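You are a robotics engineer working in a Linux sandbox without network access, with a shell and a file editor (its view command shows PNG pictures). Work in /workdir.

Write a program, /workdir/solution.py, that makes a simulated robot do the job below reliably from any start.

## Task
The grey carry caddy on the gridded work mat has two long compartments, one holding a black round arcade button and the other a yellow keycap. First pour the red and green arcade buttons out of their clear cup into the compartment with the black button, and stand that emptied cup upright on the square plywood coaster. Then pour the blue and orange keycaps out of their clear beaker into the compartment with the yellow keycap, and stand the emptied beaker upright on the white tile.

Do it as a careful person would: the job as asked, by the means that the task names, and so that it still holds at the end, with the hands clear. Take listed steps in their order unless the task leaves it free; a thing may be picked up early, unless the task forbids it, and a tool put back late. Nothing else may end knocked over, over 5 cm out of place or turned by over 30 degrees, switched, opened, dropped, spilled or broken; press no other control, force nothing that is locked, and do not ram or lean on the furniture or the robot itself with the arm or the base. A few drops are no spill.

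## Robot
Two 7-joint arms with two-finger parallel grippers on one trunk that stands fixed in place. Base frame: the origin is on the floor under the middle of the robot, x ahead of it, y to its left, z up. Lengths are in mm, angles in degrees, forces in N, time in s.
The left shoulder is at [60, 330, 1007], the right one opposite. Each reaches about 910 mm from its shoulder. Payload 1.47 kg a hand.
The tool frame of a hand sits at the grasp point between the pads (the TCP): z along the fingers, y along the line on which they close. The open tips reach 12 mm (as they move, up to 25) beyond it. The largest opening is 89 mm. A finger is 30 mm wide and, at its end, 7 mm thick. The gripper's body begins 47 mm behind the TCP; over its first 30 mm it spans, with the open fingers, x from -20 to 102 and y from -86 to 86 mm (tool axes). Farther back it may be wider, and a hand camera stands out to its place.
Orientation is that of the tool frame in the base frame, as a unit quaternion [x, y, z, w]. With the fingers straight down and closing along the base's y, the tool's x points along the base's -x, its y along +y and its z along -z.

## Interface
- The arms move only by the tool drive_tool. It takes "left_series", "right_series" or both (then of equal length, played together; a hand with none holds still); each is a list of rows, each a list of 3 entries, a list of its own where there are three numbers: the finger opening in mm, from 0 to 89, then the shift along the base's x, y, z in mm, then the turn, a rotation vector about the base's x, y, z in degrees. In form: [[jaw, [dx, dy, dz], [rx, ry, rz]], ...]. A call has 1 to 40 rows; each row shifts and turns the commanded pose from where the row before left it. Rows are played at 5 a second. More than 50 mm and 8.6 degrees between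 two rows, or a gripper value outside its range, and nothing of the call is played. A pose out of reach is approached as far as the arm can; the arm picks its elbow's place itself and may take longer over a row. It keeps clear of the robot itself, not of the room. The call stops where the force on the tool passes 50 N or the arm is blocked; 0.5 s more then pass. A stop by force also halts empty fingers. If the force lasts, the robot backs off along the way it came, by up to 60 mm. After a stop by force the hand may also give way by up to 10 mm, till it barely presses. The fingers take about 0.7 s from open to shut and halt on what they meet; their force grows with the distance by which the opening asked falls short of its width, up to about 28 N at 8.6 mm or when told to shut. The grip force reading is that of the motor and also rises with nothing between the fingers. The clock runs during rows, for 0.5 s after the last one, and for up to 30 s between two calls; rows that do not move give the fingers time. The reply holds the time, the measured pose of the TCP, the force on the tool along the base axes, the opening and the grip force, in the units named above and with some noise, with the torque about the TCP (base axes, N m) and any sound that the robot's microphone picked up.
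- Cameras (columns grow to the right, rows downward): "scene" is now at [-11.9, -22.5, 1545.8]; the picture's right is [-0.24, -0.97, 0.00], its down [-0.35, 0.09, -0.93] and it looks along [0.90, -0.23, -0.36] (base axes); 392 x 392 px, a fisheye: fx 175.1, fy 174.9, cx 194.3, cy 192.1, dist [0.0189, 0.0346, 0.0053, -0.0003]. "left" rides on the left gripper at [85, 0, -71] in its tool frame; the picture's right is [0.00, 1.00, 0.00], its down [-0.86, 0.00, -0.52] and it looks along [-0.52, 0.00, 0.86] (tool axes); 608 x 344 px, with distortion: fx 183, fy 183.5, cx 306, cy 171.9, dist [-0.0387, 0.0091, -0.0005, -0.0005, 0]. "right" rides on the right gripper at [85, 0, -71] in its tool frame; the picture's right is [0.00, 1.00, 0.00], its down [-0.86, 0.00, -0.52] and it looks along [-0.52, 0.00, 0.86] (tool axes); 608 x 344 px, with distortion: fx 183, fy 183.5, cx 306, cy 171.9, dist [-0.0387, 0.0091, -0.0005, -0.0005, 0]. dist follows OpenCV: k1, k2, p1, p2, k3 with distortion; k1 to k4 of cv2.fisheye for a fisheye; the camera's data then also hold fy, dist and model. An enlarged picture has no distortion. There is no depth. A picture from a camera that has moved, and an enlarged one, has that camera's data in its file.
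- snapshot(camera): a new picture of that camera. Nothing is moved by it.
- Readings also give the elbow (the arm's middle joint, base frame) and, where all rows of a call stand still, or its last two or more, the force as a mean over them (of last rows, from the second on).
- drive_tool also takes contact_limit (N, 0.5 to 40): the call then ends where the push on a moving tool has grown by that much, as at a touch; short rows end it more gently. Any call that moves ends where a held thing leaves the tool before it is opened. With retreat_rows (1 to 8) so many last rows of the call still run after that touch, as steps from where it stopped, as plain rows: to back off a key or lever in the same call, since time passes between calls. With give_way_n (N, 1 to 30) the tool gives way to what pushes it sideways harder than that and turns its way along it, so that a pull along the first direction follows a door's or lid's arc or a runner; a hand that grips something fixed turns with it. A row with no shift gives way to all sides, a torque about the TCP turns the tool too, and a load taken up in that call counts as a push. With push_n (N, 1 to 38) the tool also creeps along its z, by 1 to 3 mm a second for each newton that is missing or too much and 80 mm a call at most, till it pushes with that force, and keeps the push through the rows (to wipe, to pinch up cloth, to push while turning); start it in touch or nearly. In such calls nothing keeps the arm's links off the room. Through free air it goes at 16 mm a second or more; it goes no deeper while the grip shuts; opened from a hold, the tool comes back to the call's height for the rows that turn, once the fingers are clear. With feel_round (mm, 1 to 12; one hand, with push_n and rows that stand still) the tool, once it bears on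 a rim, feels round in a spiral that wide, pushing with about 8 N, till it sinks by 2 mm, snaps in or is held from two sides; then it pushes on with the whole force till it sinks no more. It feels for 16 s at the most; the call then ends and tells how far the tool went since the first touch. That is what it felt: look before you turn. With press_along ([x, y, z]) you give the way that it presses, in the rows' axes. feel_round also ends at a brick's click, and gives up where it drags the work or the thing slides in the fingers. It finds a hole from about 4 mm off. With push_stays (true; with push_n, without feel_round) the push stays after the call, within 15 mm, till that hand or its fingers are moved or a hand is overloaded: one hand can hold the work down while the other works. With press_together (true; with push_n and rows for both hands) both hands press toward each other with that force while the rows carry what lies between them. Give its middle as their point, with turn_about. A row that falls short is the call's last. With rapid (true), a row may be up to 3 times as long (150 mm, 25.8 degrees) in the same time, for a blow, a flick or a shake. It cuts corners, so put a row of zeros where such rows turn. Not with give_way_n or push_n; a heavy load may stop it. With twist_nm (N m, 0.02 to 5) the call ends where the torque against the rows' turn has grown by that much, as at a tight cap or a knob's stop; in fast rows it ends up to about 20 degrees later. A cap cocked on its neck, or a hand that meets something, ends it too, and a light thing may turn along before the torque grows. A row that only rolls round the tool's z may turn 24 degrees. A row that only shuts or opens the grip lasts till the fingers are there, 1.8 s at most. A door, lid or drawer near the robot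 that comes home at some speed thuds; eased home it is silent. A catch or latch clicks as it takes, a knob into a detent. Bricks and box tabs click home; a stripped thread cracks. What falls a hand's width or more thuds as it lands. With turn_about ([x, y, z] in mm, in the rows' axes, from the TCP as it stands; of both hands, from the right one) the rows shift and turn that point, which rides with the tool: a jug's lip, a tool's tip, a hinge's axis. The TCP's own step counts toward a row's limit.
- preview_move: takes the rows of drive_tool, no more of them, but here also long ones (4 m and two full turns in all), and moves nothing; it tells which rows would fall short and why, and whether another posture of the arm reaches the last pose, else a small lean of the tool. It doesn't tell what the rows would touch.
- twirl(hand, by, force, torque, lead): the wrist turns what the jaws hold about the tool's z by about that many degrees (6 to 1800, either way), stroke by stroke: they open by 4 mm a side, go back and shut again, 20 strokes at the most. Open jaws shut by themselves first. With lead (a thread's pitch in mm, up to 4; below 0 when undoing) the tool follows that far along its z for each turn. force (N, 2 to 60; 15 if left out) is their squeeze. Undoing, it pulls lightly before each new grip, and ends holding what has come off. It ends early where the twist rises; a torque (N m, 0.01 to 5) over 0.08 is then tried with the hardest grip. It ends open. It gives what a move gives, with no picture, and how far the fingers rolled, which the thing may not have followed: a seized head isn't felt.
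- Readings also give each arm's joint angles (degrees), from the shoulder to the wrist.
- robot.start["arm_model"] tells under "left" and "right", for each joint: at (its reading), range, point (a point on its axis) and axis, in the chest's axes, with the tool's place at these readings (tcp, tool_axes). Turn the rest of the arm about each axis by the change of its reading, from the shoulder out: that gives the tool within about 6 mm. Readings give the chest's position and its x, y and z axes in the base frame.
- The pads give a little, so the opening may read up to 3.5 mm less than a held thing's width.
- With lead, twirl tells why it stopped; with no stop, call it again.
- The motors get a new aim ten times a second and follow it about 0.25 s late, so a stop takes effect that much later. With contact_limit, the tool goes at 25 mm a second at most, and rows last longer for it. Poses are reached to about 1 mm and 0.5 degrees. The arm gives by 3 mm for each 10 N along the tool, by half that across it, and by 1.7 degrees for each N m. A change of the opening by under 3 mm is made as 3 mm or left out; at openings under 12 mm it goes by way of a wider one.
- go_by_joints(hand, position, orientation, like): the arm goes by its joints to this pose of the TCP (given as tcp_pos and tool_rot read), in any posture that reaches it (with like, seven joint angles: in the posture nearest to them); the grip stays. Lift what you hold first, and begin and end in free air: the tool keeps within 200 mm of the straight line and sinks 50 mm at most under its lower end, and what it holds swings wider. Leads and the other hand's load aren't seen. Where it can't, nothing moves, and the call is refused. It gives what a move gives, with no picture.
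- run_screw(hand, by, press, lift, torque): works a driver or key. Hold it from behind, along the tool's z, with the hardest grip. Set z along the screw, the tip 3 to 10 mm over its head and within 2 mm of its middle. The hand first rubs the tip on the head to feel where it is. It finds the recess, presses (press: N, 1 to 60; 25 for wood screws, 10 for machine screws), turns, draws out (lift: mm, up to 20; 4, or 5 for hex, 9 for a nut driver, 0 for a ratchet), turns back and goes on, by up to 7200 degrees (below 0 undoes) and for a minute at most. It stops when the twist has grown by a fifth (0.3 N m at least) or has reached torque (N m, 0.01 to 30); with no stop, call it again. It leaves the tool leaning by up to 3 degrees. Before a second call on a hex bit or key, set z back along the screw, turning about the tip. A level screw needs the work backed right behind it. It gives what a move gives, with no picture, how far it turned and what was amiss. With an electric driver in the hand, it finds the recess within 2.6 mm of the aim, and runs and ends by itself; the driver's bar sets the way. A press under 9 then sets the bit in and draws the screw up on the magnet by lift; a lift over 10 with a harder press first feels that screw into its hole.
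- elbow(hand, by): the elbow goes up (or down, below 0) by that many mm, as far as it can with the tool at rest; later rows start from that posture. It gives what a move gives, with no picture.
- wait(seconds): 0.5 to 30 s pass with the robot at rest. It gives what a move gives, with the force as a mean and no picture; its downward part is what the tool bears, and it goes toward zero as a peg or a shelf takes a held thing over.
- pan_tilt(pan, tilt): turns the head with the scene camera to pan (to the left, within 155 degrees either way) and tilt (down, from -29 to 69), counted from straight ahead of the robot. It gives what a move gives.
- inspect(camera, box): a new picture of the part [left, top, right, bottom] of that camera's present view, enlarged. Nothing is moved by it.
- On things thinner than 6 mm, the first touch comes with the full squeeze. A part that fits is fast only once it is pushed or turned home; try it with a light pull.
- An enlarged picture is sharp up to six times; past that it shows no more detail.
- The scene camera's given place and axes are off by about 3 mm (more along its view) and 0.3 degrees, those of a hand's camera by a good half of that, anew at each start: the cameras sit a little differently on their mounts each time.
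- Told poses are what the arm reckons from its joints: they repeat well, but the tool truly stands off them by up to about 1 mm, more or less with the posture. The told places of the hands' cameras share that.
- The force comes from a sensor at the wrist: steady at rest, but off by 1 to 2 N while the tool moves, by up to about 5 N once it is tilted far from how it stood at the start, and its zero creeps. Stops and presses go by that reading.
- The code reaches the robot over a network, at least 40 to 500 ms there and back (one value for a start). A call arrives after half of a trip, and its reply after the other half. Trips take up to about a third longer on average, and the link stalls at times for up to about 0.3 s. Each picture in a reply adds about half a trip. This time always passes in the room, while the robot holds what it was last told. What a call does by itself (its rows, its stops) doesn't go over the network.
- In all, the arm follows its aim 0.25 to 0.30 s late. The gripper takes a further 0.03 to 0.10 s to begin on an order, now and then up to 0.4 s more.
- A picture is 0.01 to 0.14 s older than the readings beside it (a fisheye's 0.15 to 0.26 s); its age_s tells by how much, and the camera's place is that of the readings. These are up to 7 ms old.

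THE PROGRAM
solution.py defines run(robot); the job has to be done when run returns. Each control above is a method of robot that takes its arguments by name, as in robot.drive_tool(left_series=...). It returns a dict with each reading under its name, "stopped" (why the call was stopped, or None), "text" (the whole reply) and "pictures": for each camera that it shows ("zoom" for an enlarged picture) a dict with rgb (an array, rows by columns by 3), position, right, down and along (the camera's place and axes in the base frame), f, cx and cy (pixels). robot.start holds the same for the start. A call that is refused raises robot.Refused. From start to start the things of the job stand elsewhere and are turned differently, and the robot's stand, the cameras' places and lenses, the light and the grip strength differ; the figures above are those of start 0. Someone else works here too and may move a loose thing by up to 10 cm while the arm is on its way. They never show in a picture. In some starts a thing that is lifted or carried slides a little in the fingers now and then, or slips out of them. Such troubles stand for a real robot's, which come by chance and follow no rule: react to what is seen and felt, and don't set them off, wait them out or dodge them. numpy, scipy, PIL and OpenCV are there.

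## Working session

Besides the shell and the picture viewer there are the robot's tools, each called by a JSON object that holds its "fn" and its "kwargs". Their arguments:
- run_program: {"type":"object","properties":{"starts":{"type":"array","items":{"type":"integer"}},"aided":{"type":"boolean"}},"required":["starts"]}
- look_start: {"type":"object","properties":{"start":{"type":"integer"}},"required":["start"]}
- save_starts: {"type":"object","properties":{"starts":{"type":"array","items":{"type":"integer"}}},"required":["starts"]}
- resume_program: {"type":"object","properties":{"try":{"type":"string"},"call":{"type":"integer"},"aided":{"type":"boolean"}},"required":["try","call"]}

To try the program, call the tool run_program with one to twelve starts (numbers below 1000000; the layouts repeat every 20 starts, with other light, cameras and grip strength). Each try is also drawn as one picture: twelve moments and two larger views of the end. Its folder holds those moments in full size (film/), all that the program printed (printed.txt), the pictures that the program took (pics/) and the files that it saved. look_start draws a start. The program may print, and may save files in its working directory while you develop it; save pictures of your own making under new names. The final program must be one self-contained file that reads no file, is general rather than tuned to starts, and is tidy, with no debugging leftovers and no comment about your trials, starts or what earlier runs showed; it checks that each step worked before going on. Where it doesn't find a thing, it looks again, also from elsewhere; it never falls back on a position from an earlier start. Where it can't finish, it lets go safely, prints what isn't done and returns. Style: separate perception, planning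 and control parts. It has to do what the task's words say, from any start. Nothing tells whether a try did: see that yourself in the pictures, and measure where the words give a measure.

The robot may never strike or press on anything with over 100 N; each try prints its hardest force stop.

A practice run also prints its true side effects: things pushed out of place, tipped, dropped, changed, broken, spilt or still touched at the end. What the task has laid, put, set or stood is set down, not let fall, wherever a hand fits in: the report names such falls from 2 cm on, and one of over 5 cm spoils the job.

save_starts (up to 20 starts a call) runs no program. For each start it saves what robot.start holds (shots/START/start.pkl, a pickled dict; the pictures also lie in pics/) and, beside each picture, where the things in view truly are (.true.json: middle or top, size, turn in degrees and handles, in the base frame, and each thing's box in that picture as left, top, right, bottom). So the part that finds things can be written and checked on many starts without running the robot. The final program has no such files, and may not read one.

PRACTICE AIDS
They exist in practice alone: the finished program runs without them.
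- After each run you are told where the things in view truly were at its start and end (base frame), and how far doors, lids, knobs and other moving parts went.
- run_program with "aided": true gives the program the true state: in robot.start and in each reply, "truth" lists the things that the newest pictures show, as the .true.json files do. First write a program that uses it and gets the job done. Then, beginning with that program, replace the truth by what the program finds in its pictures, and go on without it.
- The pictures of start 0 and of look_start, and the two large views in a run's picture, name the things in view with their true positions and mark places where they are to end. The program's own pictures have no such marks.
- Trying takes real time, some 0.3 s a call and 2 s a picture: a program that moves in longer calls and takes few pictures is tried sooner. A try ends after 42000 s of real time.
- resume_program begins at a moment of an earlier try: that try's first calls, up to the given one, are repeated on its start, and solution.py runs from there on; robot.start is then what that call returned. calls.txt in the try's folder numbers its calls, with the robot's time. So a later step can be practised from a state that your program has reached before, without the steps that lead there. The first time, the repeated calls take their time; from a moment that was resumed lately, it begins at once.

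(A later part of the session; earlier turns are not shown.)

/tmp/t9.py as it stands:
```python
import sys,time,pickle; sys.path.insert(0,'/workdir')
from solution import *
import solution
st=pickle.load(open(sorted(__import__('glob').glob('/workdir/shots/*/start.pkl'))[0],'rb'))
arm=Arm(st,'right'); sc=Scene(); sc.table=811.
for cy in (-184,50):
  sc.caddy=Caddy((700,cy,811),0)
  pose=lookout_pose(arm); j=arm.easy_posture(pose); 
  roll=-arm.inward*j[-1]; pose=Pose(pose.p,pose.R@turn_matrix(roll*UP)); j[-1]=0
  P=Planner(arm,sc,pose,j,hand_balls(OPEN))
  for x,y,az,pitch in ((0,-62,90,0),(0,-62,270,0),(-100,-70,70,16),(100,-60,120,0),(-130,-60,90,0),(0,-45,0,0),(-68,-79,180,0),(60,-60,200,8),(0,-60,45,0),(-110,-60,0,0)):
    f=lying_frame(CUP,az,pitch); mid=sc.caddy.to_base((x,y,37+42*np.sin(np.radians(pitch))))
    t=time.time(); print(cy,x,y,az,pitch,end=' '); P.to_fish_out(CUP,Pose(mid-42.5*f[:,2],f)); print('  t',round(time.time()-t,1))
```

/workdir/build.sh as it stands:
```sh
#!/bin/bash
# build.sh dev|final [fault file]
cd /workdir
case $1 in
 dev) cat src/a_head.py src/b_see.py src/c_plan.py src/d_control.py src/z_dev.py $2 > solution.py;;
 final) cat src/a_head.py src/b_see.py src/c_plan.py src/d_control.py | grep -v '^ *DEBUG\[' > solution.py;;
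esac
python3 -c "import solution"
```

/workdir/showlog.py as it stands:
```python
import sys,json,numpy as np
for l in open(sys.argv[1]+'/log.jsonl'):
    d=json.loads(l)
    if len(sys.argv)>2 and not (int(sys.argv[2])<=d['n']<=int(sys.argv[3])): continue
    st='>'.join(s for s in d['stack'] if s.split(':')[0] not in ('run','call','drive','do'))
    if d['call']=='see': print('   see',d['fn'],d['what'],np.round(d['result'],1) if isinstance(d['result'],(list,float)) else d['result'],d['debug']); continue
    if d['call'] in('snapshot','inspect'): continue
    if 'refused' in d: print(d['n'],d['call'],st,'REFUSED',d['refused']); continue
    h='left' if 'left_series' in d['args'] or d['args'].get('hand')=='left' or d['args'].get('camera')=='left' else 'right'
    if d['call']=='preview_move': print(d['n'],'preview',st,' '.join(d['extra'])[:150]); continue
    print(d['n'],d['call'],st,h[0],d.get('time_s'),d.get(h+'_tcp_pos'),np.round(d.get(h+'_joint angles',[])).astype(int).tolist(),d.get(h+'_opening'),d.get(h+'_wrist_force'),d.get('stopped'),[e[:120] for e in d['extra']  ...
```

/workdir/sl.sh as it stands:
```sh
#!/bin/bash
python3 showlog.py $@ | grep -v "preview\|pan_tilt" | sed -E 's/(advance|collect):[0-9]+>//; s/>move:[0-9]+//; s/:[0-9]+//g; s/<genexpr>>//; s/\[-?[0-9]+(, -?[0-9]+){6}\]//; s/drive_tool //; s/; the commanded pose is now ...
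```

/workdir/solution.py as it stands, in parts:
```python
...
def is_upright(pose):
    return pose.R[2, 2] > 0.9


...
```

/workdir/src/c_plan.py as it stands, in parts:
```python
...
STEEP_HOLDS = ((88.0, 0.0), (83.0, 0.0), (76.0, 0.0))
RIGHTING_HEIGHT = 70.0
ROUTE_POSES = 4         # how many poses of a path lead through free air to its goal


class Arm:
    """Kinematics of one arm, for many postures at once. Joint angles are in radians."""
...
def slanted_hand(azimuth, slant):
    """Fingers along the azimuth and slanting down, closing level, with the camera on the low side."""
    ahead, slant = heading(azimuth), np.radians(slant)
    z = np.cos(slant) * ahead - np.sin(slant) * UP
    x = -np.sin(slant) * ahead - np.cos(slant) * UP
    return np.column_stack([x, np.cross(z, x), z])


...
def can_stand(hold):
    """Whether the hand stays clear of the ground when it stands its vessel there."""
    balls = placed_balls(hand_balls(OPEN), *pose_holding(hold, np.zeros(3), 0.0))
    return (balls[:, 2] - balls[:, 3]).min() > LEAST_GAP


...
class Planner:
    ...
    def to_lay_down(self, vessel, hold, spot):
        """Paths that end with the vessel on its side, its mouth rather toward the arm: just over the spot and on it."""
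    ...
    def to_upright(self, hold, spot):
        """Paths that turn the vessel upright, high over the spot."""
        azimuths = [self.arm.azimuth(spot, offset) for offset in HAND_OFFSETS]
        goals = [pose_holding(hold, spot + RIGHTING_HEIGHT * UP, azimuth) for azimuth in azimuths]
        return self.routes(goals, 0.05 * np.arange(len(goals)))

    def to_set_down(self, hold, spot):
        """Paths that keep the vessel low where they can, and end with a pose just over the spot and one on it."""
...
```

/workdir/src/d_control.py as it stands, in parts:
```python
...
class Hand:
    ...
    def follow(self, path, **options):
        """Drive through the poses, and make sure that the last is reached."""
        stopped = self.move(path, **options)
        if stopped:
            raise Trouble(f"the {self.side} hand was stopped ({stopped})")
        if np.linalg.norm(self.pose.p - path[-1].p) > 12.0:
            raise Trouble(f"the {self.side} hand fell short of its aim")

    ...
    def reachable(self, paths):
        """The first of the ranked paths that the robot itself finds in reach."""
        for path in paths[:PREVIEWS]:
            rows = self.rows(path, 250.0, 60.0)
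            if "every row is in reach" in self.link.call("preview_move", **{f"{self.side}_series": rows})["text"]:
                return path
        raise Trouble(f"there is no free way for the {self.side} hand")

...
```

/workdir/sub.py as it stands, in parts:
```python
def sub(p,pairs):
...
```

```bash
cd /workdir; ./sl.sh runs/033_start1 33 93 | grep -v "wait\|close_views\|piece_ev" | cut -c1-175
```

```text
33 pour>tip>follow r 104.2 [619.8, -127.2, 988.0]  73.2 [0.2, -0.8, -0.1]
35 pour>tip>follow r 113.3 [660.1, -117.7, 1040.4]  73.2 [0.3, -0.8, -0.2]
   see find_hold ['cup'] [45.2 -1.  46.7] {'score': 0.41, 'change': [2.0, -1.0, -1.0, 1.0]}
   see holds_pieces ['cup'] False {'share': [0.0, 0.0]}
37 stand>set_jaw r 116.7 [660.0, -117.9, 1040.0]  75.9 [0.1, -0.6, 0.2] None ['heard: thud']
38 recover>withdraw>let_go>set_jaw r 118.5 [660.0, -118.0, 1040.0]  88.8 [0.3, -0.6, 0.0]
39 recover>withdraw>let_go r 120.9 [616.6, -179.2, 1114.4]  88.8 [0.4, -0.5, 0.0]
40 recover>withdraw>park r 122.1 [616.9, -179.4, 1141.1]  88.8 [0.3, -0.2, 0.5]
41 go_by_joints recover>withdraw>park>go_by_joints r 124.8 [500.5, -378.9, 1202.1]  88.8 [0.4, -0.1, 0.2]
   see find_caddy [] [660. -52. 813.   0.] {'score': 0.8149754405021667}
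   see find_standing ['cup'] [ 662.4 -109.4  813. ] {'score': [1.0, 0.36], 'each': [0.54, 0.55, 0.08, 0.29]}
62 pick_up>retrieve>park r 161.0 [655.2, -190.6, 1142.2]  88.8 [0.3, -0.1, 0.2]
63 go_by_joints pick_up>retrieve>park>go_by_joints r 163.4 [500.1, -379.6, 1202.6]  88.8 [0.1, 0.4, 0.2]
64 pick_up>retrieve>rescue>centre_wrist>follow r 169.5 [499.7, -379.3, 1202.1]  88.8 [0.3, -0.3, 0.0]
66 pick_up>retrieve>rescue>follow r 174.7 [663.1, -114.3, 987.4]  88.8 [0.3, -0.1, -0.3]
67 pick_up>retrieve>rescue>feel_way>follow r 180.1 [663.0, -109.8, 882.5]  88.8 [0.2, 0.0, -0.4]
68 pick_up>retrieve>rescue>grip>set_jaw r 181.9 [663.3, -110.0, 883.1]  74.8 [0.3, 0.0, 0.7]
69 pick_up>retrieve>rescue>follow r 186.1 [661.1, -109.8, 1034.2]  74.8 [0.5, 0.1, -0.3]
71 pick_up>retrieve>rescue>withdraw>follow r 191.5 [618.2, -329.4, 923.7]  74.8 [0.0, 0.1, -0.9]
72 pick_up>retrieve>rescue>withdraw>set_down r 197.4 [618.6, -329.8, 879.3]  74.8 [-0.4, -0.1, 0.8] stopped in row 25 (right hand): the force on the tool changed by as much as
73 pick_up>retrieve>rescue>withdraw>set_down>let_go>set_jaw r 199.1 [618.7, -329.9, 879.3]  88.3 [0.2, -0.1, 0.2]
74 pick_up>retrieve>rescue>withdraw>set_down>let_go r 201.4 [615.1, -331.4, 984.0]  88.3 [0.4, -0.5, -0.4]
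75 pick_up>retrieve>rescue>withdraw>park r 203.6 [615.1, -331.1, 1140.5]  88.3 [0.4, -0.4, -0.6]
76 go_by_joints pick_up>retrieve>rescue>withdraw>park>go_by_joints r 205.3 [499.7, -379.7, 1201.8]  88.3 [-0.1, -0.2, -0.1]
78 pick_up>approach>follow r 209.2 [558.0, -380.9, 951.6]  88.3 [0.6, -0.5, 0.1]
   see find_standing ['cup'] [ 618. -328.  813.] {'score': [1.0, 0.49], 'each': [0.49]}
80 pick_up>approach>feel_way>follow r 213.0 [585.0, -355.2, 916.2]  88.3 [0.7, -0.6, 0.3]
   see find_standing ['cup'] [ 617. -329.  813.] {'score': [1.0, 0.42], 'each': [0.42]}
82 pick_up>approach>feel_way>follow r 216.8 [613.5, -331.6, 876.7]  88.3 [0.5, -0.7, 0.2]
   see find_standing ['cup'] [ 620. -328.  813.] {'score': [1.0, 0.4], 'each': [0.4]}
84 pick_up>grip>set_jaw r 219.6 [613.8, -331.9, 877.1]  73.7 [0.6, -0.9, 1.3]
85 pick_up>follow r 221.6 [613.4, -331.9, 916.4]  73.7 [0.5, -0.3, 0.0]
   see find_hold ['cup'] [42.4  0.  48.4] {'score': 0.45, 'change': [0.0, 0.0, 0.0, 0.0]}
88 stand>stand>hover_over>follow r 226.8 [576.3, -444.4, 926.0]  73.7 [0.3, 0.2, 0.0]
   see find_hold ['cup'] [42.2  1.  47.7] {'score': 0.41, 'change': [-1.0, 1.0, 0.0, 1.0]}
   see find_pad ['coaster'] [ 581.5 -444.   818. ] {'score': [0.65]}
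90 stand>stand>hover_over>follow r 229.9 [577.5, -447.4, 926.2]  73.7 [0.2, -0.7, 0.0]
91 stand>stand>set_down r 235.8 [577.5, -447.3, 881.8]  73.7 [0.5, 0.0, 0.6] stopped in row 25 (right hand): the force on the tool changed by as much as was asked; the command
92 stand>stand>set_down>let_go>set_jaw r 237.7 [577.7, -447.3, 881.8]  88.8 [0.8, 0.1, 0.2]
93 stand>stand>set_down>let_go r 240.0 [510.8, -481.8, 954.2]  88.8 [0.2, -0.4, 0.1]
```

```bash
cd /workdir; for r in 033_start1 033_start3 033_start4 033_start6 033_start9 033_start14; do echo $r $(./sl.sh runs/$r 30 42 | grep "set_jaw" | head -1 | cut -c1-120); done; ./build.sh final; wc -l solution.py; grep -n DEBUG solution.py; awk 'length>120{print FILENAME": "FNR}' solution.py; python3 -m pyflakes solution.py 2>&1 | head; python3 - <<'E'
import re,ast
s=open('/workdir/solution.py').read(); t=ast.parse(s)
names=[n.name for n in ast.walk(t) if isinstance(n,(ast.FunctionDef,ast.ClassDef))]+[x.id for n in t.body if isinstance(n,ast.Assign) for tt in n.targets for x in ast.walk(tt) if isinstance(x,ast.Name)]
print([n for n in set(names) if len(re.findall(r'\b'+n+r'\b',s))<2])
E
diff solution_final_v6.py.txt solution.py
```

```text
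033_start1 37 stand>set_jaw r 116.7 [660.0, -117.9, 1040.0] 75.9 [0.1, -0.6, 0.2] None ['heard: thud']
033_start3 37 stand>set_jaw r 102.9 [695.7, -23.8, 1036.8] 76.3 [0.3, 0.0, 0.2] None ['heard: thud']
033_start4 37 stand>set_jaw r 105.8 [703.6, 3.5, 1036.2] 76.0 [-0.1, 0.3, 0.1] None ['heard: thud']
033_start6 37 stand>set_jaw r 103.1 [621.3, -69.1, 1038.9] 76.4 [-0.1, 0.4, -0.1] None ['heard: thud']
033_start9 37 stand>set_jaw r 105.1 [751.9, -61.8, 1034.5] 76.2 [0.6, 1.3, 0.5] None ['heard: thud']
033_start14 37 stand>set_jaw r 117.9 [701.3, -251.3, 1037.9] 76.4 [0.0, 0.4, 0.3] None ['heard: thud']
1553 solution.py
python3.13: No module named pyflakes
['run']
122a123,128
> def lying_frame(vessel, azimuth, pitch=0.0):
>     """The axes of a vessel on its side: x downward and z toward its mouth, which the pitch raises off the ground."""
>     taper = np.degrees(np.arctan((vessel.rim - vessel.foot) / vessel.height))
>     return turn_matrix(azimuth * UP) @ turn_matrix((0.0, 90.0 - taper - pitch, 0.0))
> 
> 
379a386,388
> FLANK_POINTS, RIM_POINTS = 14, 28
> PART_WEIGHTS = (0.22, 0.22, 0.22, 0.34)   # of the flanks, the thin rim and the thick foot, which shows most clearly
> 
399c408
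<     heights = np.linspace(0.06, 0.94, 14)[:, None] * vessel.height
---
>     heights = np.linspace(0.06, 0.94, FLANK_POINTS)[:, None] * vessel.height
404c413
<     for height, radius, angle in ((vessel.height, vessel.rim, np.linspace(-np.pi, np.pi, 28, endpoint=False)),
---
>     for height, radius, angle in ((vessel.height, vessel.rim, np.arange(RIM_POINTS) * 2 * np.pi / RIM_POINTS),
413,414c422,423
< def outline_scores(view, field, vessel, feet, axes=UP[None], foot_stress=0.0):
<     """For each pose of the vessel: how well the picture's edges follow its outline, with a stress on the foot's end."""
---
> def outline_support(view, field, vessel, feet, axes):
>     """For each pose of the vessel and each point of its outline: how well the picture's edge there follows it."""
419,421c428,440
<     follows = ((y * y - x * x) * edges[..., 0] - 2 * x * y * edges[..., 1]) / (x * x + y * y + 1e-9)
<     levels = (points[0] - feet[0]) @ axes[0] / vessel.height
<     return np.average(follows, axis=1, weights=1.0 + foot_stress * (1.0 - 2.0 * levels))
---
>     return ((y * y - x * x) * edges[..., 0] - 2 * x * y * edges[..., 1]) / (x * x + y * y + 1e-9)
> 
> 
> def outline_scores(view, field, vessel, feet, axes=UP[None]):
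>     return outline_support(view, field, vessel, feet, axes).mean(axis=1)
> 
> 
> def lying_scores(views, fields, vessel, feet, axis):
>     """Scores for a vessel on its side. Those of its parts are multiplied, so that no mere line passes for it."""
>     support = np.mean([outline_support(view, field, vessel, feet, axis[None])
>                        for view, field in zip(views, fields)], axis=0)
>     parts = np.split(support, np.cumsum([FLANK_POINTS, FLANK_POINTS, RIM_POINTS]), axis=1)
>     return np.prod([np.maximum(part.mean(axis=1), 0.02) ** weight for part, weight in zip(parts, PART_WEIGHTS)], axis=0)
455,456c474,475
< def find_lying(views, vessel, caddy, pad_place, near, reach):
<     """The pose of the foot of a vessel on its side, with x downward; None if it is not seen within the reach.
---
> def fit_lying(views, vessel, ground, most_pitch=0.0):
>     """The pose of the foot of a vessel on its side, over one of the ground points, that fits best, and its score.
459d477
<     The pad is left out of the pictures, since its straight edges could pass for the vessel's flanks.
461,462c479
<     def best_fit(middles, azimuths, sigma):
<         fields = [edge_field(view, sigma) * (1.0 - view.covered(circle(pad_place, 78.0)))[..., None] for view in views]
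---
>     def best_fit(places, attitudes, fields):
464,473c481,501
<         for azimuth in azimuths:
<             turn = turn_matrix(azimuth * UP) @ turn_matrix((0.0, 90.0 - taper, 0.0))
<             feet = middles - vessel.height / 2 * turn[:, 2]
<             scores = np.mean([outline_scores(view, field, vessel, feet, turn.T[2:], 0.7)
<                               for view, field in zip(views, fields)], axis=0)
<             fits.append((scores.max(), azimuth, middles[scores.argmax()], Pose(feet[scores.argmax()], turn)))
<         return max(fits)
< 
<     taper = np.degrees(np.arctan((vessel.rim - vessel.foot) / vessel.height))
<     points = Grid(caddy.centre[2] + (vessel.rim + vessel.foot) / 2, 5.0, near, reach).points
---
>         for azimuth, pitch in attitudes:
>             frame = lying_frame(vessel, azimuth, pitch)
>             rise = (vessel.rim + vessel.foot + vessel.height * np.sin(np.radians(abs(pitch)))) / 2
>             feet = places + rise * UP - vessel.height / 2 * frame[:, 2]
>             scores = lying_scores(views, fields, vessel, feet, frame[:, 2])
>             fits.append((Pose(feet[scores.argmax()], frame), scores.max(), places[scores.argmax()], (azimuth, pitch)))
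>         return max(fits, key=lambda fit: fit[1])
> 
>     def sector_fit(azimuths):
>         *_, place, attitude = best_fit(ground, lattice(azimuths, span(most_pitch, 16.0)), soft)
>         places = place + lattice(span(7.5, 1.5), span(7.5, 1.5), span(4.0, 2.0))
>         return best_fit(places, attitude + lattice(span(8.0, 2.0), span(most_pitch / 2, 4.0)), sharp)
> 
>     soft, sharp = ([edge_field(view, sigma) for view in views] for sigma in (1.8, 0.8))
>     fits = [sector_fit(azimuths) for azimuths in np.arange(-30.0, 330.0, 10.0).reshape(6, -1)]
>     return max(fits, key=lambda fit: fit[1])[:2]
> 
> 
> def find_lying(views, vessel, caddy, near, reach):
>     """The pose of the foot of a vessel that lies on the bench; None if it is not seen within the reach."""
>     points = Grid(caddy.centre[2], 5.0, near, reach).points
477,480c505,506
<     _, azimuth, middle, _ = best_fit(beside_caddy, np.arange(0.0, 360.0, 10.0), 1.8)
<     score, _, _, pose = best_fit(middle + lattice(span(9.0, 1.5), span(9.0, 1.5), span(4.0, 2.0)),
<                                  azimuth + lattice((0.0, 180.0), span(8.0, 2.0)).sum(axis=1), 0.8)
<     return pose if score > 0.34 else None
---
>     pose, score = fit_lying(views, vessel, beside_caddy)
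>     return pose if score > 0.3 else None
533,536c559,567
<     """The middle of the foot of a vessel that stands in a compartment; None if it is not seen there."""
<     feet = caddy.to_base(lattice(span(132.0, 3.0), side * (62.0 + span(21.0, 3.0)), [Caddy.FLOOR]))
<     foot, outline = fit_standing(views, vessel, feet)
<     return foot if outline.mean() > 0.36 else None
---
>     """The pose of the foot of a vessel that stands or lies in a compartment; None if it is not seen there."""
>     def floor(step):
>         return caddy.to_base(lattice(span(132.0, step), side * (62.0 + span(21.0, step)), [Caddy.FLOOR]))
> 
>     foot, outline = fit_standing(views, vessel, floor(3.0))
>     lying, score = fit_lying(views, vessel, floor(6.0), most_pitch=16.0)
>     if max(outline.mean(), score) < 0.35:
>         return None
>     return lying if score > outline.mean() else Pose(foot, np.eye(3))
566a598
> ROUTE_POSES = 4         # how many poses of a path lead through free air to its goal
680a713,738
> def gripped_width(vessel, hold):
>     """How far a hold keeps the fingers apart."""
>     axis = hold.R[:, 2]
>     if abs(axis[1]) > 0.7:
>         return vessel.height
>     too_deep = max(vessel.height + hold.p @ axis - GRIP_DEPTH - GRIP_REACH, 0.0)
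>     return vessel.width - 2.0 * (vessel.rim - vessel.foot) * too_deep / vessel.height
> 
> 
> def can_stand(hold):
>     """Whether the hand stays clear of the ground when it stands its vessel there."""
>     balls = placed_balls(hand_balls(OPEN), *pose_holding(hold, np.zeros(3), 0.0))
>     return (balls[:, 2] - balls[:, 3]).min() > LEAST_GAP
> 
> 
> def way_round_ends(grasp, mouth):
>     """Poses down to a grasp on a lying vessel's ends, which only just fit between the fingers.
> 
>     One finger first dips behind the rim and shoves the vessel a little, so that its place is known exactly.
>     """
>     back = -grasp.R[:, 2]
>     dipped = Pose(grasp.p + 35.0 * back, turn_matrix(12.0 * np.cross(back, mouth)) @ grasp.R)
>     return [shifted(dipped, 7.0 * mouth + 30.0 * back), shifted(dipped, 7.0 * mouth), shifted(dipped, -5.0 * mouth),
>             shifted(grasp, -3.5 * mouth)]
> 
> 
736c794,797
<         """The paths that keep clear of things, the easiest for the arm first."""
---
>         """The paths that keep clear of things, the easiest for the arm first.
> 
>         No gap is asked for inside the caddy, where the hand feels its way.
>         """
738c799,800
<         gaps = self.scene.clearance(placed_balls(self.balls, places, turns), ignore)
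---
>         inside = self.scene.caddy.surrounds(places) & (places[..., 2] < self.scene.table + Caddy.RIM)
>         gaps = self.scene.clearance(placed_balls(self.balls, places, turns), ignore) + LEAST_GAP * inside
820a883,921
>     def to_fish_out(self, vessel, stray):
>         """Paths that take a vessel that lies in the caddy. They end with the way in, the grasp and a lifted pose.
> 
>         The hand only fits in with its fingers closing along the compartment and its camera beyond the outer wall.
>         So it takes the vessel by its flanks or, where that lies lengthwise, by its ends.
>         """
>         caddy, mouth, across = self.scene.caddy, stray.R[:, 2], heading(self.arm.azimuth(stray.p) - 90.0)
>         middle = stray.p + vessel.height / 2 * mouth
>         off_divider, skew = caddy.to_own(middle)[1], (azimuth_of(stray) - caddy.yaw) % 180.0 - 90.0
>         inward, lengthwise = caddy.yaw - 90.0 * np.sign(off_divider), abs(skew) > 55.0
>         if not lengthwise:
>             attitudes = [(np.clip(skew, -most, most), roll) for most in (12.0, 20.0) for roll in span(30.0, 10.0)]
>         elif vessel.height < OPEN:
>             slope = np.degrees(np.arcsin(mouth[2])) * np.sign(mouth @ heading(inward + 90.0))
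>             attitudes = [(skew - 90.0 * np.sign(skew), slope)]
>         else:
>             return []
>         goals, costs, tails = [], [], []
>         for (yaw, roll), place, rise, lean in itertools.product(attitudes, (64.0, 69.0), (10.0, 18.0), (0.0, 20.0)):
>             ahead = heading(inward + yaw)
>             turn = turn_matrix(roll * ahead) @ slanted_hand(inward + yaw, 82.0)
>             grasp = Pose(middle - rise * turn[:, 2] + (abs(off_divider) - place) * ahead, turn)
>             way_in = way_round_ends(grasp, mouth) if lengthwise else [backed_off(grasp, 50.0), grasp]
>             lifted = Pose(grasp.p + (Caddy.RIM + 30.0) * UP, turn_matrix(lean * across) @ turn)
>             goals.append(lifted)
>             costs.append(0.1 * abs(skew - yaw) + 0.1 * abs(roll) + 0.5 * rise + 0.1 * lean)
>             tails.append(way_in + [lifted])
>         return self.routes(goals, costs, tails, ignore=vessel)
> 
>     def to_lay_down(self, vessel, hold, spot):
>         """Paths that end with the vessel on its side, its mouth rather toward the arm: just over the spot and on it."""
>         offsets, rests = span(90.0, 30.0), []
>         for offset in offsets:
>             mouth = self.arm.azimuth(spot, offset) + 180.0
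>             foot = spot + vessel.foot * UP - vessel.height / 2 * heading(mouth)
>             rests.append(pose_holding(hold, foot, 0.0, lying_frame(vessel, mouth)))
>         goals = [shifted(rest, CARRY_GAP * UP) for rest in rests]
>         return self.routes(goals, 0.01 * np.abs(offsets), [[rest] for rest in rests])
> 
935c1036
<         self.jaw, self.vessel, self.hold = OPEN, None, None
---
>         self.jaw, self.vessel, self.hold, self.width = OPEN, None, None, None
949a1051,1054
>     def grips(self):
>         return -12.0 < self.reading("opening") - self.width < 5.0 and self.reading("opening") > self.jaw + 3.0
> 
>     @property
978c1083
<             if self.vessel and not self.grips(self.vessel):
---
>             if self.vessel and not self.grips:
1017,1019d1121
<     def grips(self, vessel):
<         return -12.0 < self.reading("opening") - vessel.width < 5.0 and self.reading("opening") > self.jaw + 3.0
< 
1021,1022c1123,1125
<         self.set_jaw(vessel.width - SQUEEZE)
<         if not self.grips(vessel):
---
>         self.width = gripped_width(vessel, hold)
>         self.set_jaw(self.width - SQUEEZE)
>         if not self.grips:
1187c1290
<         """The pose of a vessel that stands in its compartment; None if it is not seen there."""
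---
>         """The pose of a vessel that stands or lies in its compartment; None if it is not seen there."""
1191,1192c1294
<         foot = find_in_compartment(views, task.vessel, self.scene.caddy, side)
<         return None if foot is None else Pose(foot, np.eye(3))
---
>         return find_in_compartment(views, task.vessel, self.scene.caddy, side)
1196,1197c1298,1299
<         vessel, caddy, pad_place = task.vessel, self.scene.caddy, self.scene.pads[task.pad]
<         for place in (self.scene.vessels[vessel], self.origins[vessel], pad_place):
---
>         vessel, caddy = task.vessel, self.scene.caddy
>         for place in (self.scene.vessels[vessel], self.origins[vessel], self.scene.pads[task.pad]):
1204c1306
<             lying = find_lying(views, vessel, caddy, pad_place, place, SEARCH_REACH)
---
>             lying = find_lying(views, vessel, caddy, place, SEARCH_REACH)
1208c1310
<                 lying = find_lying(views, vessel, caddy, pad_place, middle, 60.0)
---
>                 lying = find_lying(views, vessel, caddy, middle, 60.0)
1222c1324
<         raise Lost(f"the {task.vessel.name} is seen neither on the bench nor standing in its compartment")
---
>         raise Lost(f"the {task.vessel.name} is seen neither on the bench nor in its compartment")
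1225c1327
<         """Pick up a vessel that lies on its side or stands in the caddy, and stand it where it stood at first."""
---
>         """Pick up a vessel that lies on its side or is in the caddy, and put it where it stood at first."""
1227,1231c1329,1336
<         paths = hand.planner(self.scene).to_rescue(vessel, stray, self.origins[vessel])
<         *way_there, grasp, lifted, _ = hand.reachable(paths)
<         hand.follow(way_there)
<         hand.feel_way([grasp])
<         hand.grip(vessel, hold_of(stray, grasp))
---
>         planner = hand.planner(self.scene)
>         if self.scene.caddy.surrounds(stray.p) and not is_upright(stray):
>             *way, lifted = hand.reachable(planner.to_fish_out(vessel, stray))
>         else:
>             *way, lifted, _ = hand.reachable(planner.to_rescue(vessel, stray, self.origins[vessel]))
>         hand.follow(way[:ROUTE_POSES])
>         hand.feel_way(way[ROUTE_POSES:])
>         hand.grip(vessel, hold_of(stray, way[-1]))
1237,1241c1342,1348
<         """Find a vessel that has left the fingers, and rescue it if it can't be picked up in the usual way."""
<         found = self.find_loose(hand, task)
<         self.scene.vessels[task.vessel] = found.p
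<         self.park(hand)
<         if not is_upright(found) or self.scene.caddy.surrounds(found.p):
---
>         """Find a vessel that has left the fingers, and rescue it till it is seen standing on the bench."""
>         for _ in range(ATTEMPTS):
>             found = self.find_loose(hand, task)
>             self.scene.vessels[task.vessel] = found.p
>             self.park(hand)
>             if is_upright(found) and not self.scene.caddy.surrounds(found.p):
>                 return
1242a1350
>         raise Trouble(f"the {task.vessel.name} could not be stood up")
1389a1498,1509
>     def put_back(self, hand):
>         """Put the held vessel where it stood at first: upright or, if its hold doesn't allow that, on its side."""
>         vessel, hold, spot = hand.vessel, hand.hold, self.origins[hand.vessel]
>         if is_upright(hand.load) or can_stand(hold):
>             if not is_upright(hand.load):
>                 hand.follow(hand.reachable(hand.planner(self.scene).to_upright(hold, spot)))
>             paths = hand.planner(self.scene).to_set_down(hold, spot)
>         else:
>             paths = hand.planner(self.scene).to_lay_down(vessel, hold, spot)
>         hand.follow(hand.reachable(paths)[:-1])
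>         self.set_down(hand, spot, CARRY_GAP + 10.0)
> 
1393,1397c1513
<             spot = self.origins[hand.vessel]
<             if not is_upright(hand.load):
<                 hand.follow(hand.reachable(hand.planner(self.scene).to_upright(hand.hold, spot)))
<             hand.follow(hand.reachable(hand.planner(self.scene).to_set_down(hand.hold, spot))[:-1])
<             self.set_down(hand, spot, CARRY_GAP + 10.0)
---
>             self.put_back(hand)
```

```bash
cd /workdir; cat > /tmp/e4.py <<'E'
import sys; sys.path.insert(0,'/workdir')
from sub import sub
sub('c_plan.py',[
("RIGHTING_HEIGHT = 70.0\n","""RIGHTING_HEIGHT = 70.0
FISHING_SLANT = 82.0    # of the fingers inside a compartment, which keeps the wrist off the handle
FISHING_LANES = (64.0, 69.0)    # distances of the TCP from the divider at which the hand fits in
MOST_SKEW = 55.0        # a vessel that lies more askew than this to the way across counts as lengthwise
"""),
("abs(skew) > 55.0","abs(skew) > MOST_SKEW"),
("for (yaw, roll), place, rise, lean in itertools.product(attitudes, (64.0, 69.0), (10.0, 18.0), (0.0, 20.0)):","for (yaw, roll), lane, rise, lean in itertools.product(attitudes, FISHING_LANES, (10.0, 18.0), (0.0, 20.0)):"),
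("slanted_hand(inward + yaw, 82.0)","slanted_hand(inward + yaw, FISHING_SLANT)"),
("(abs(off_divider) - place) * ahead","(abs(off_divider) - lane) * ahead"),
])
sub('d_control.py',[
(("        if is_upright(hand.load) or can_stand(hold):","        hand.follow(hand.reachable(paths)[:-1])"),'''        if not is_upright(hand.load) and can_stand(hold):
            hand.follow(hand.reachable(hand.planner(self.scene).to_upright(hold, spot)))
        planner = hand.planner(self.scene)
        paths = planner.to_set_down(hold, spot) if is_upright(hand.load) else planner.to_lay_down(vessel, hold, spot)
'''),
])
E
python3 /tmp/e4.py; ./build.sh dev src/fault_s.py; python3 /tmp/t9.py | grep STRAY | head -4; ./build.sh final; wc -l solution.py; grep -c DEBUG solution.py; awk 'length>120{print FILENAME": "FNR}' solution.py; cp solution.py solution_final_v7.py.txt; rm -rf src_v7; cp -r src src_v7; df -h /workdir | tail -1
```

```text
-184 0 -62 90 0 STRAY [  0. -62.  37.] az 90 slope 6 352 paths
-184 0 -62 270 0 STRAY [  0. -62.  37.] az -90 slope 6 352 paths
-184 -100 -70 70 16 STRAY [-100.  -70.   49.] az 70 slope 22 24 paths
-184 100 -60 120 0 STRAY [100. -60.  37.] az 120 slope 6 8 paths
1554 solution.py
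0
/dev/vda        252G  3.3G   78G   4% /
```

{"fn": "run_program", "kwargs": {"starts": [135,136,137,138,139,140,141,142,143,144,145,146], "aided": false}}

```text
start 135: the program ran to its end; ended at 257 s after 129 calls; force stops 0; side effects: none; picture: runs/053_start135/film.png
truly, at the start (base frame, mm): empty measuring cup middle [584.0, -330.0, 856.0], turned -90.0 degrees; caddy top [629.0, -109.0, 817.0], turned 0.0 degrees; arcade button middle [584.0, -317.0, 827.0], turned -90.0 degrees; arcade button middle [584.0, -343.0, 827.0], turned -90.0 degrees; plywood coaster middle [629.0, -435.0, 815.0], turned -89.0 degrees; lab beaker middle [597.0, 210.0, 860.0], turned 0.0 degrees; caddy top [629.0, 8.0, 817.0], turned 0.0 degrees; transfer tile middle [445.0, 253.0, 816.0], turned -81.0 degrees
truly, at the end (base frame, mm): empty measuring cup middle [630.0, -436.0, 861.0], turned -108.0 degrees; caddy top [629.0, -108.0, 817.0], turned 0.0 degrees; arcade button middle [584.0, -75.0, 827.0], turned 114.0 degrees; arcade button middle [487.0, -134.0, 827.0], turned -31.0 degrees; plywood coaster middle [629.0, -435.0, 815.0], turned -89.0 degrees; lab beaker middle [445.0, 253.0, 867.0], turned -7.0 degrees; caddy top [629.0, 9.0, 817.0], turned 0.0 degrees; keycap middle [530.0, -22.0, 826.0], turned 20.0 degrees; keycap middle [512.0, -11.0, 826.0], turned -44.0 degrees; transfer tile middle [445.0, 253.0, 816.0], turned -81.0 degrees
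truly, parts that move: wide cabinet first drawer slides from 0 (shut) to 317 (open) mm: 0 at the start, 0 to 0 on the way, 0 at the end; middle cabinet first drawer slides from 0 (shut) to 383 (open) mm: 0 at the start, 0 to 0 on the way, 0 at the end; middle cabinet second drawer slides from 0 (shut) to 383 (open) mm: -0 at the start, -0 to -0 on the way, -0 at the end

start 136: the program ran to its end; ended at 262 s after 129 calls; force stops 0; side effects: none; picture: runs/053_start136/film.png
truly, at the start (base frame, mm): empty measuring cup middle [655.0, -365.0, 856.0], turned -90.0 degrees; caddy top [700.0, -144.0, 817.0], turned 0.0 degrees; arcade button middle [655.0, -352.0, 827.0], turned -90.0 degrees; arcade button middle [655.0, -378.0, 827.0], turned -90.0 degrees; plywood coaster middle [521.0, -323.0, 815.0], turned -153.0 degrees; lab beaker middle [668.0, 175.0, 860.0], turned 0.0 degrees; caddy top [700.0, -27.0, 817.0], turned 0.0 degrees; transfer tile middle [531.0, 208.0, 816.0], turned -55.0 degrees
truly, at the end (base frame, mm): empty measuring cup middle [528.0, -319.0, 861.0], turned -90.0 degrees; caddy top [700.0, -144.0, 817.0], turned 0.0 degrees; arcade button middle [551.0, -161.0, 827.0], turned -4.0 degrees; arcade button middle [573.0, -111.0, 827.0], turned 111.0 degrees; plywood coaster middle [521.0, -323.0, 815.0], turned -153.0 degrees; lab beaker middle [531.0, 205.0, 867.0], turned 7.0 degrees; caddy top [700.0, -27.0, 817.0], turned 0.0 degrees; keycap middle [563.0, -67.0, 822.0], turned 73.0 degrees; keycap middle [593.0, 1.0, 822.0], turned 65.0 degrees; transfer tile middle [531.0, 208.0, 816.0], turned -55.0 degrees
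truly, parts that move: wide cabinet first drawer slides from 0 (shut) to 317 (open) mm: 0 at the start, 0 to 0 on the way, 0 at the end; middle cabinet first drawer slides from 0 (shut) to 383 (open) mm: 0 at the start, 0 to 0 on the way, 0 at the end

start 137: the program ran to its end; ended at 266 s after 129 calls; force stops 0; side effects: none; picture: runs/053_start137/film.png
truly, at the start (base frame, mm): empty measuring cup middle [655.0, -421.0, 856.0], turned -90.0 degrees; caddy top [700.0, -200.0, 817.0], turned 0.0 degrees; arcade button middle [655.0, -408.0, 827.0], turned -90.0 degrees; arcade button middle [655.0, -434.0, 827.0], turned -90.0 degrees; plywood coaster middle [536.0, -429.0, 815.0], turned 154.0 degrees; lab beaker middle [668.0, 119.0, 860.0], turned 0.0 degrees; caddy top [700.0, -83.0, 817.0], turned 0.0 degrees; transfer tile middle [540.0, 192.0, 816.0], turned 66.0 degrees
truly, at the end (base frame, mm): empty measuring cup middle [537.0, -432.0, 861.0], turned -74.0 degrees; caddy top [700.0, -200.0, 817.0], turned 0.0 degrees; arcade button middle [565.0, -217.0, 827.0], turned 10.0 degrees; arcade button middle [670.0, -188.0, 827.0], turned -105.0 degrees; plywood coaster middle [536.0, -429.0, 815.0], turned 154.0 degrees; lab beaker middle [539.0, 194.0, 867.0], turned 2.0 degrees; caddy top [700.0, -83.0, 817.0], turned 0.0 degrees; keycap middle [574.0, -120.0, 826.0], turned -88.0 degrees; keycap middle [556.0, -91.0, 826.0], turned -41.0 degrees; transfer tile middle [540.0, 192.0, 816.0], turned 66.0 degrees
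truly, parts that move: wide cabinet first drawer slides from 0 (shut) to 317 (open) mm: 0 at the start, 0 to 0 on the way, 0 at the end; end cabinet first drawer slides from 0 (shut) to 383 (open) mm: 0 at the start, 0 to 0 on the way, 0 at the end; middle cabinet first drawer slides from 0 (shut) to 383 (open) mm: 0 at the start, 0 to 0 on the way, 0 at the end

start 138: the program ran to its end; ended at 288 s after 129 calls; force stops 0; side effects: none; picture: runs/053_start138/film.png
truly, at the start (base frame, mm): empty measuring cup middle [655.0, -183.0, 856.0], turned -90.0 degrees; caddy top [700.0, 39.0, 817.0], turned 0.0 degrees; arcade button middle [655.0, -170.0, 827.0], turned -90.0 degrees; arcade button middle [655.0, -196.0, 827.0], turned -90.0 degrees; plywood coaster middle [515.0, -253.0, 815.0], turned -98.0 degrees; lab beaker middle [668.0, 357.0, 860.0], turned 0.0 degrees; caddy top [700.0, 156.0, 817.0], turned 0.0 degrees; transfer tile middle [693.0, 490.0, 816.0], turned -110.0 degrees
truly, at the end (base frame, mm): empty measuring cup middle [517.0, -253.0, 861.0], turned -84.0 degrees; caddy top [700.0, 39.0, 817.0], turned 0.0 degrees; plywood coaster middle [515.0, -253.0, 815.0], turned -98.0 degrees; lab beaker middle [690.0, 489.0, 867.0], turned 22.0 degrees; caddy top [700.0, 156.0, 817.0], turned 0.0 degrees; keycap middle [606.0, 134.0, 822.0], turned 117.0 degrees; keycap middle [574.0, 147.0, 822.0], turned -35.0 degrees; transfer tile middle [693.0, 490.0, 816.0], turned -110.0 degrees
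truly, parts that move: wide cabinet first drawer slides from 0 (shut) to 317 (open) mm: 0 at the start, 0 to 0 on the way, 0 at the end; middle cabinet first drawer slides from 0 (shut) to 383 (open) mm: 0 at the start, 0 to 0 on the way, 0 at the end; middle cabinet second drawer slides from 0 (shut) to 383 (open) mm: -0 at the start, -0 to -0 on the way, -0 at the end

start 139: the program ran to its end; ended at 306 s after 129 calls; force stops 0; side effects: none; picture: runs/053_start139/film.png
truly, at the start (base frame, mm): empty measuring cup middle [605.0, -399.0, 856.0], turned -90.0 degrees; caddy top [650.0, -178.0, 817.0], turned 0.0 degrees; arcade button middle [605.0, -386.0, 827.0], turned -90.0 degrees; arcade button middle [605.0, -412.0, 827.0], turned -90.0 degrees; plywood coaster middle [530.0, -543.0, 815.0], turned 17.0 degrees; lab beaker middle [618.0, 141.0, 860.0], turned 0.0 degrees; caddy top [650.0, -61.0, 817.0], turned 0.0 degrees; transfer tile middle [539.0, 282.0, 816.0], turned 97.0 degrees
truly, at the end (base frame, mm): empty measuring cup middle [529.0, -543.0, 861.0], turned -107.0 degrees; caddy top [650.0, -178.0, 817.0], turned 0.0 degrees; arcade button middle [577.0, -180.0, 827.0], turned 0.0 degrees; arcade button middle [717.0, -202.0, 827.0], turned 158.0 degrees; plywood coaster middle [530.0, -543.0, 815.0], turned 17.0 degrees; lab beaker middle [538.0, 280.0, 867.0], turned 22.0 degrees; caddy top [650.0, -61.0, 817.0], turned 0.0 degrees; keycap middle [564.0, -51.0, 822.0], turned -142.0 degrees; keycap middle [582.0, -26.0, 822.0], turned -95.0 degrees; transfer tile middle [539.0, 282.0, 816.0], turned 97.0 degrees; carry caddy middle [650.0, -119.0, 918.0], turned 0.0 degrees
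truly, parts that move: end cabinet first drawer slides from 0 (shut) to 383 (open) mm: 0 at the start, 0 to 0 on the way, 0 at the end; wide cabinet first drawer slides from 0 (shut) to 317 (open) mm: 0 at the start, 0 to 0 on the way, 0 at the end; middle cabinet first drawer slides from 0 (shut) to 383 (open) mm: 0 at the start, 0 to 0 on the way, 0 at the end

start 140: the program ran to its end; ended at 1007 s after 541 calls; force stops 0; side effects: measuring cup was dropped, not set down; picture: runs/053_start140/film.png
truly, at the start (base frame, mm): empty measuring cup middle [766.0, -330.0, 856.0], turned -90.0 degrees; caddy top [811.0, -109.0, 817.0], turned 0.0 degrees; arcade button middle [766.0, -317.0, 827.0], turned -90.0 degrees; arcade button middle [766.0, -343.0, 827.0], turned -90.0 degrees; plywood coaster middle [645.0, -347.0, 815.0], turned -156.0 degrees; lab beaker middle [779.0, 210.0, 860.0], turned 0.0 degrees; caddy top [811.0, 8.0, 817.0], turned 0.0 degrees; transfer tile middle [727.0, 345.0, 816.0], turned 161.0 degrees
truly, at the end (base frame, mm): empty measuring cup middle [788.0, -89.0, 860.0], turned 43.0 degrees; caddy top [799.0, -98.0, 817.0], turned -3.0 degrees; arcade button middle [679.0, -95.0, 827.0], turned -38.0 degrees; arcade button middle [865.0, -83.0, 827.0], turned -24.0 degrees; plywood coaster middle [645.0, -347.0, 815.0], turned -156.0 degrees; lab beaker middle [779.0, 210.0, 860.0], turned 0.0 degrees; caddy top [806.0, 19.0, 817.0], turned -3.0 degrees; transfer tile middle [727.0, 345.0, 816.0], turned 161.0 degrees
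truly, parts that move: wide cabinet first drawer slides from 0 (shut) to 317 (open) mm: 0 at the start, 0 to 0 on the way, 0 at the end
Trying again, because the cup is no longer between the fingers.
Trying again, because there is no free way for the right hand.
Trying again, because there is no free way for the right hand.
Trying again, because there is no free way for the right hand.
Trying again, because the right hand fell short of its aim.
Trying again, because there is no free way for the right hand.
Trying again, because there is no free way for the right hand.
Trying again, because there is no free way for the right hand.
Trying again, because there is no free way for the right hand.
Trying again, because there is no free way for the right hand.
Trying again, because there is no free way for the right hand.
Trying again, because there is no free way for the right hand.
Giving up, because there is no free way for the right hand.
Not done: pouring the cup into the compartment with the black piece.
Not done: standing the cup on the coaster.
Not done: pouring the beaker into the compartment with the yellow piece.
Not done: standing the beaker on the tile.

start 141: the program ran to its end; ended at 277 s after 129 calls; force stops 0; side effects: none; picture: runs/053_start141/film.png
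truly, at the start (base frame, mm): empty measuring cup middle [617.0, -330.0, 856.0], turned -90.0 degrees; caddy top [662.0, -109.0, 817.0], turned 0.0 degrees; arcade button middle [617.0, -317.0, 827.0], turned -90.0 degrees; arcade button middle [617.0, -343.0, 827.0], turned -90.0 degrees; plywood coaster middle [582.0, -444.0, 815.0], turned 79.0 degrees; lab beaker middle [630.0, 210.0, 860.0], turned 0.0 degrees; caddy top [662.0, 8.0, 817.0], turned 0.0 degrees; transfer tile middle [521.0, 352.0, 816.0], turned 137.0 degrees
truly, at the end (base frame, mm): empty measuring cup middle [587.0, -443.0, 861.0], turned -110.0 degrees; caddy top [662.0, -109.0, 817.0], turned 0.0 degrees; arcade button middle [530.0, -129.0, 827.0], turned -20.0 degrees; arcade button middle [565.0, -108.0, 827.0], turned 116.0 degrees; plywood coaster middle [582.0, -444.0, 815.0], turned 79.0 degrees; lab beaker middle [521.0, 352.0, 867.0], turned 23.0 degrees; caddy top [662.0, 8.0, 817.0], turned 0.0 degrees; keycap middle [533.0, 33.0, 826.0], turned -137.0 degrees; keycap middle [517.0, 0.0, 826.0], turned 43.0 degrees; transfer tile middle [521.0, 352.0, 816.0], turned 137.0 degrees
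truly, parts that move: wide cabinet first drawer slides from 0 (shut) to 317 (open) mm: 0 at the start, 0 to 0 on the way, 0 at the end; middle cabinet first drawer slides from 0 (shut) to 383 (open) mm: 0 at the start, 0 to 0 on the way, 0 at the end; middle cabinet second drawer slides from 0 (shut) to 383 (open) mm: -0 at the start, -0 to -0 on the way, -0 at the end

start 142: the program ran to its end; ended at 332 s after 173 calls; force stops 0; side effects: measuring cup tipped; measuring cup was dropped, not set down; picture: runs/053_start142/film.png
truly, at the start (base frame, mm): empty measuring cup middle [655.0, -469.0, 856.0], turned -90.0 degrees; caddy top [700.0, -248.0, 817.0], turned 0.0 degrees; arcade button middle [655.0, -456.0, 827.0], turned -90.0 degrees; arcade button middle [655.0, -482.0, 827.0], turned -90.0 degrees; plywood coaster middle [520.0, -633.0, 815.0], turned -49.0 degrees; lab beaker middle [668.0, 71.0, 860.0], turned 0.0 degrees; caddy top [700.0, -131.0, 817.0], turned 0.0 degrees; transfer tile middle [529.0, 51.0, 816.0], turned -98.0 degrees
truly, at the end (base frame, mm): empty measuring cup middle [598.0, -242.0, 860.0], turned -40.0 degrees; caddy top [700.0, -248.0, 817.0], turned 0.0 degrees; arcade button middle [617.0, -249.0, 827.0], turned 167.0 degrees; plywood coaster middle [520.0, -633.0, 815.0], turned -49.0 degrees; lab beaker middle [668.0, 71.0, 860.0], turned 0.0 degrees; caddy top [700.0, -131.0, 817.0], turned 0.0 degrees; transfer tile middle [529.0, 51.0, 816.0], turned -98.0 degrees; carry caddy middle [700.0, -189.0, 918.0], turned 0.0 degrees
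truly, parts that move: end cabinet first drawer slides from 0 (shut) to 383 (open) mm: 0 at the start, 0 to 0 on the way, 0 at the end; wide cabinet first drawer slides from 0 (shut) to 317 (open) mm: 0 at the start, 0 to 0 on the way, 0 at the end
Trying again, because the cup is no longer between the fingers.
Giving up, because the cup is seen neither on the bench nor in its compartment.
Not done: pouring the cup into the compartment with the black piece.
Not done: standing the cup on the coaster.
Not done: pouring the beaker into the compartment with the yellow piece.
Not done: standing the beaker on the tile.

start 143: the program ran to its end; ended at 274 s after 129 calls; force stops 0; side effects: none; picture: runs/053_start143/film.png
truly, at the start (base frame, mm): empty measuring cup middle [653.0, -230.0, 856.0], turned -90.0 degrees; caddy top [698.0, -9.0, 817.0], turned 0.0 degrees; arcade button middle [653.0, -217.0, 827.0], turned -90.0 degrees; arcade button middle [653.0, -243.0, 827.0], turned -90.0 degrees; plywood coaster middle [531.0, -299.0, 815.0], turned -72.0 degrees; lab beaker middle [666.0, 310.0, 860.0], turned 0.0 degrees; caddy top [698.0, 108.0, 817.0], turned 0.0 degrees; transfer tile middle [588.0, 446.0, 816.0], turned 132.0 degrees
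truly, at the end (base frame, mm): empty measuring cup middle [535.0, -296.0, 861.0], turned -85.0 degrees; caddy top [698.0, -9.0, 817.0], turned 0.0 degrees; arcade button middle [612.0, -47.0, 827.0], turned -102.0 degrees; arcade button middle [603.0, 30.0, 827.0], turned 15.0 degrees; plywood coaster middle [531.0, -299.0, 815.0], turned -72.0 degrees; lab beaker middle [588.0, 443.0, 867.0], turned 27.0 degrees; caddy top [698.0, 108.0, 817.0], turned 0.0 degrees; keycap middle [549.0, 98.0, 822.0], turned -26.0 degrees; keycap middle [677.0, 116.0, 822.0], turned -58.0 degrees; transfer tile middle [588.0, 446.0, 816.0], turned 132.0 degrees
truly, parts that move: wide cabinet first drawer slides from 0 (shut) to 317 (open) mm: 0 at the start, 0 to 0 on the way, 0 at the end; middle cabinet first drawer slides from 0 (shut) to 383 (open) mm: 0 at the start, 0 to 0 on the way, 0 at the end; middle cabinet second drawer slides from 0 (shut) to 383 (open) mm: -0 at the start, -0 to -0 on the way, -0 at the end

start 144: the program ran to its end; ended at 294 s after 129 calls; force stops 0; side effects: none; picture: runs/053_start144/film.png
truly, at the start (base frame, mm): empty measuring cup middle [655.0, -208.0, 856.0], turned -90.0 degrees; caddy top [700.0, 13.0, 817.0], turned 0.0 degrees; arcade button middle [655.0, -195.0, 827.0], turned -90.0 degrees; arcade button middle [655.0, -221.0, 827.0], turned -90.0 degrees; plywood coaster middle [625.0, -366.0, 815.0], turned -109.0 degrees; lab beaker middle [668.0, 332.0, 860.0], turned 0.0 degrees; caddy top [700.0, 130.0, 817.0], turned 0.0 degrees; transfer tile middle [639.0, 482.0, 816.0], turned 151.0 degrees
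truly, at the end (base frame, mm): empty measuring cup middle [632.0, -365.0, 861.0], turned -115.0 degrees; caddy top [700.0, 13.0, 817.0], turned 0.0 degrees; plywood coaster middle [625.0, -366.0, 815.0], turned -109.0 degrees; lab beaker middle [640.0, 479.0, 867.0], turned 30.0 degrees; caddy top [700.0, 130.0, 817.0], turned 0.0 degrees; keycap middle [583.0, 155.0, 822.0], turned 61.0 degrees; keycap middle [613.0, 110.0, 822.0], turned 123.0 degrees; transfer tile middle [639.0, 482.0, 816.0], turned 151.0 degrees
truly, parts that move: wide cabinet first drawer slides from 0 (shut) to 317 (open) mm: 0 at the start, 0 to 0 on the way, 0 at the end; middle cabinet first drawer slides from 0 (shut) to 383 (open) mm: 0 at the start, 0 to 0 on the way, 0 at the end; middle cabinet second drawer slides from 0 (shut) to 383 (open) mm: -0 at the start, -0 to -0 on the way, -0 at the end

start 145: the program ran to its end; ended at 413 s after 224 calls; force stops 0; side effects: none; picture: runs/053_start145/film.png
truly, at the start (base frame, mm): empty measuring cup middle [575.0, -280.0, 856.0], turned -90.0 degrees; caddy top [620.0, -59.0, 817.0], turned 0.0 degrees; arcade button middle [575.0, -267.0, 827.0], turned -90.0 degrees; arcade button middle [575.0, -293.0, 827.0], turned -90.0 degrees; plywood coaster middle [450.0, -276.0, 815.0], turned -75.0 degrees; lab beaker middle [588.0, 260.0, 860.0], turned 0.0 degrees; caddy top [620.0, 58.0, 817.0], turned 0.0 degrees; transfer tile middle [518.0, 381.0, 816.0], turned -120.0 degrees
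truly, at the end (base frame, mm): empty measuring cup middle [451.0, -275.0, 861.0], turned -64.0 degrees; caddy top [620.0, -59.0, 817.0], turned 0.0 degrees; arcade button middle [483.0, -22.0, 827.0], turned 66.0 degrees; arcade button middle [510.0, -32.0, 827.0], turned -172.0 degrees; plywood coaster middle [450.0, -276.0, 815.0], turned -75.0 degrees; lab beaker middle [518.0, 380.0, 867.0], turned 11.0 degrees; caddy top [620.0, 58.0, 817.0], turned 0.0 degrees; keycap middle [537.0, 50.0, 822.0], turned -51.0 degrees; keycap middle [488.0, 56.0, 822.0], turned -104.0 degrees; transfer tile middle [518.0, 381.0, 816.0], turned -120.0 degrees
truly, parts that move: wide cabinet first drawer slides from 0 (shut) to 317 (open) mm: 0 at the start, 0 to 0 on the way, 0 at the end; middle cabinet first drawer slides from 0 (shut) to 383 (open) mm: 0 at the start, 0 to 0 on the way, 0 at the end; middle cabinet second drawer slides from 0 (shut) to 383 (open) mm: -0 at the start, -0 to -0 on the way, -0 at the end
Trying again, because the beaker has slid too far in the fingers.
Trying again, because the beaker is no longer between the fingers.

start 146: the program ran to its end; ended at 277 s after 129 calls; force stops 0; side effects: none; picture: runs/053_start146/film.png
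truly, at the start (base frame, mm): empty measuring cup middle [575.0, -280.0, 856.0], turned -90.0 degrees; caddy top [620.0, -59.0, 817.0], turned 0.0 degrees; arcade button middle [575.0, -267.0, 827.0], turned -90.0 degrees; arcade button middle [575.0, -293.0, 827.0], turned -90.0 degrees; plywood coaster middle [444.0, -316.0, 815.0], turned -170.0 degrees; lab beaker middle [588.0, 260.0, 860.0], turned 0.0 degrees; caddy top [620.0, 58.0, 817.0], turned 0.0 degrees; transfer tile middle [448.0, 249.0, 816.0], turned -168.0 degrees
truly, at the end (base frame, mm): empty measuring cup middle [444.0, -317.0, 861.0], turned -94.0 degrees; caddy top [620.0, -59.0, 817.0], turned 0.0 degrees; arcade button middle [553.0, -101.0, 828.0], turned 168.0 degrees; plywood coaster middle [444.0, -316.0, 815.0], turned -170.0 degrees; lab beaker middle [446.0, 251.0, 867.0], turned -6.0 degrees; caddy top [620.0, 58.0, 817.0], turned 0.0 degrees; keycap middle [487.0, 28.0, 822.0], turned -147.0 degrees; keycap middle [544.0, 86.0, 822.0], turned 92.0 degrees; transfer tile middle [448.0, 249.0, 816.0], turned -168.0 degrees
truly, parts that move: wide cabinet first drawer slides from 0 (shut) to 317 (open) mm: 0 at the start, 0 to 0 on the way, 0 at the end; middle cabinet first drawer slides from 0 (shut) to 383 (open) mm: 0 at the start, 0 to 0 on the way, 0 at the end; middle cabinet second drawer slides from 0 (shut) to 383 (open) mm: -0 at the start, -0 to -0 on the way, -0 at the end
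```

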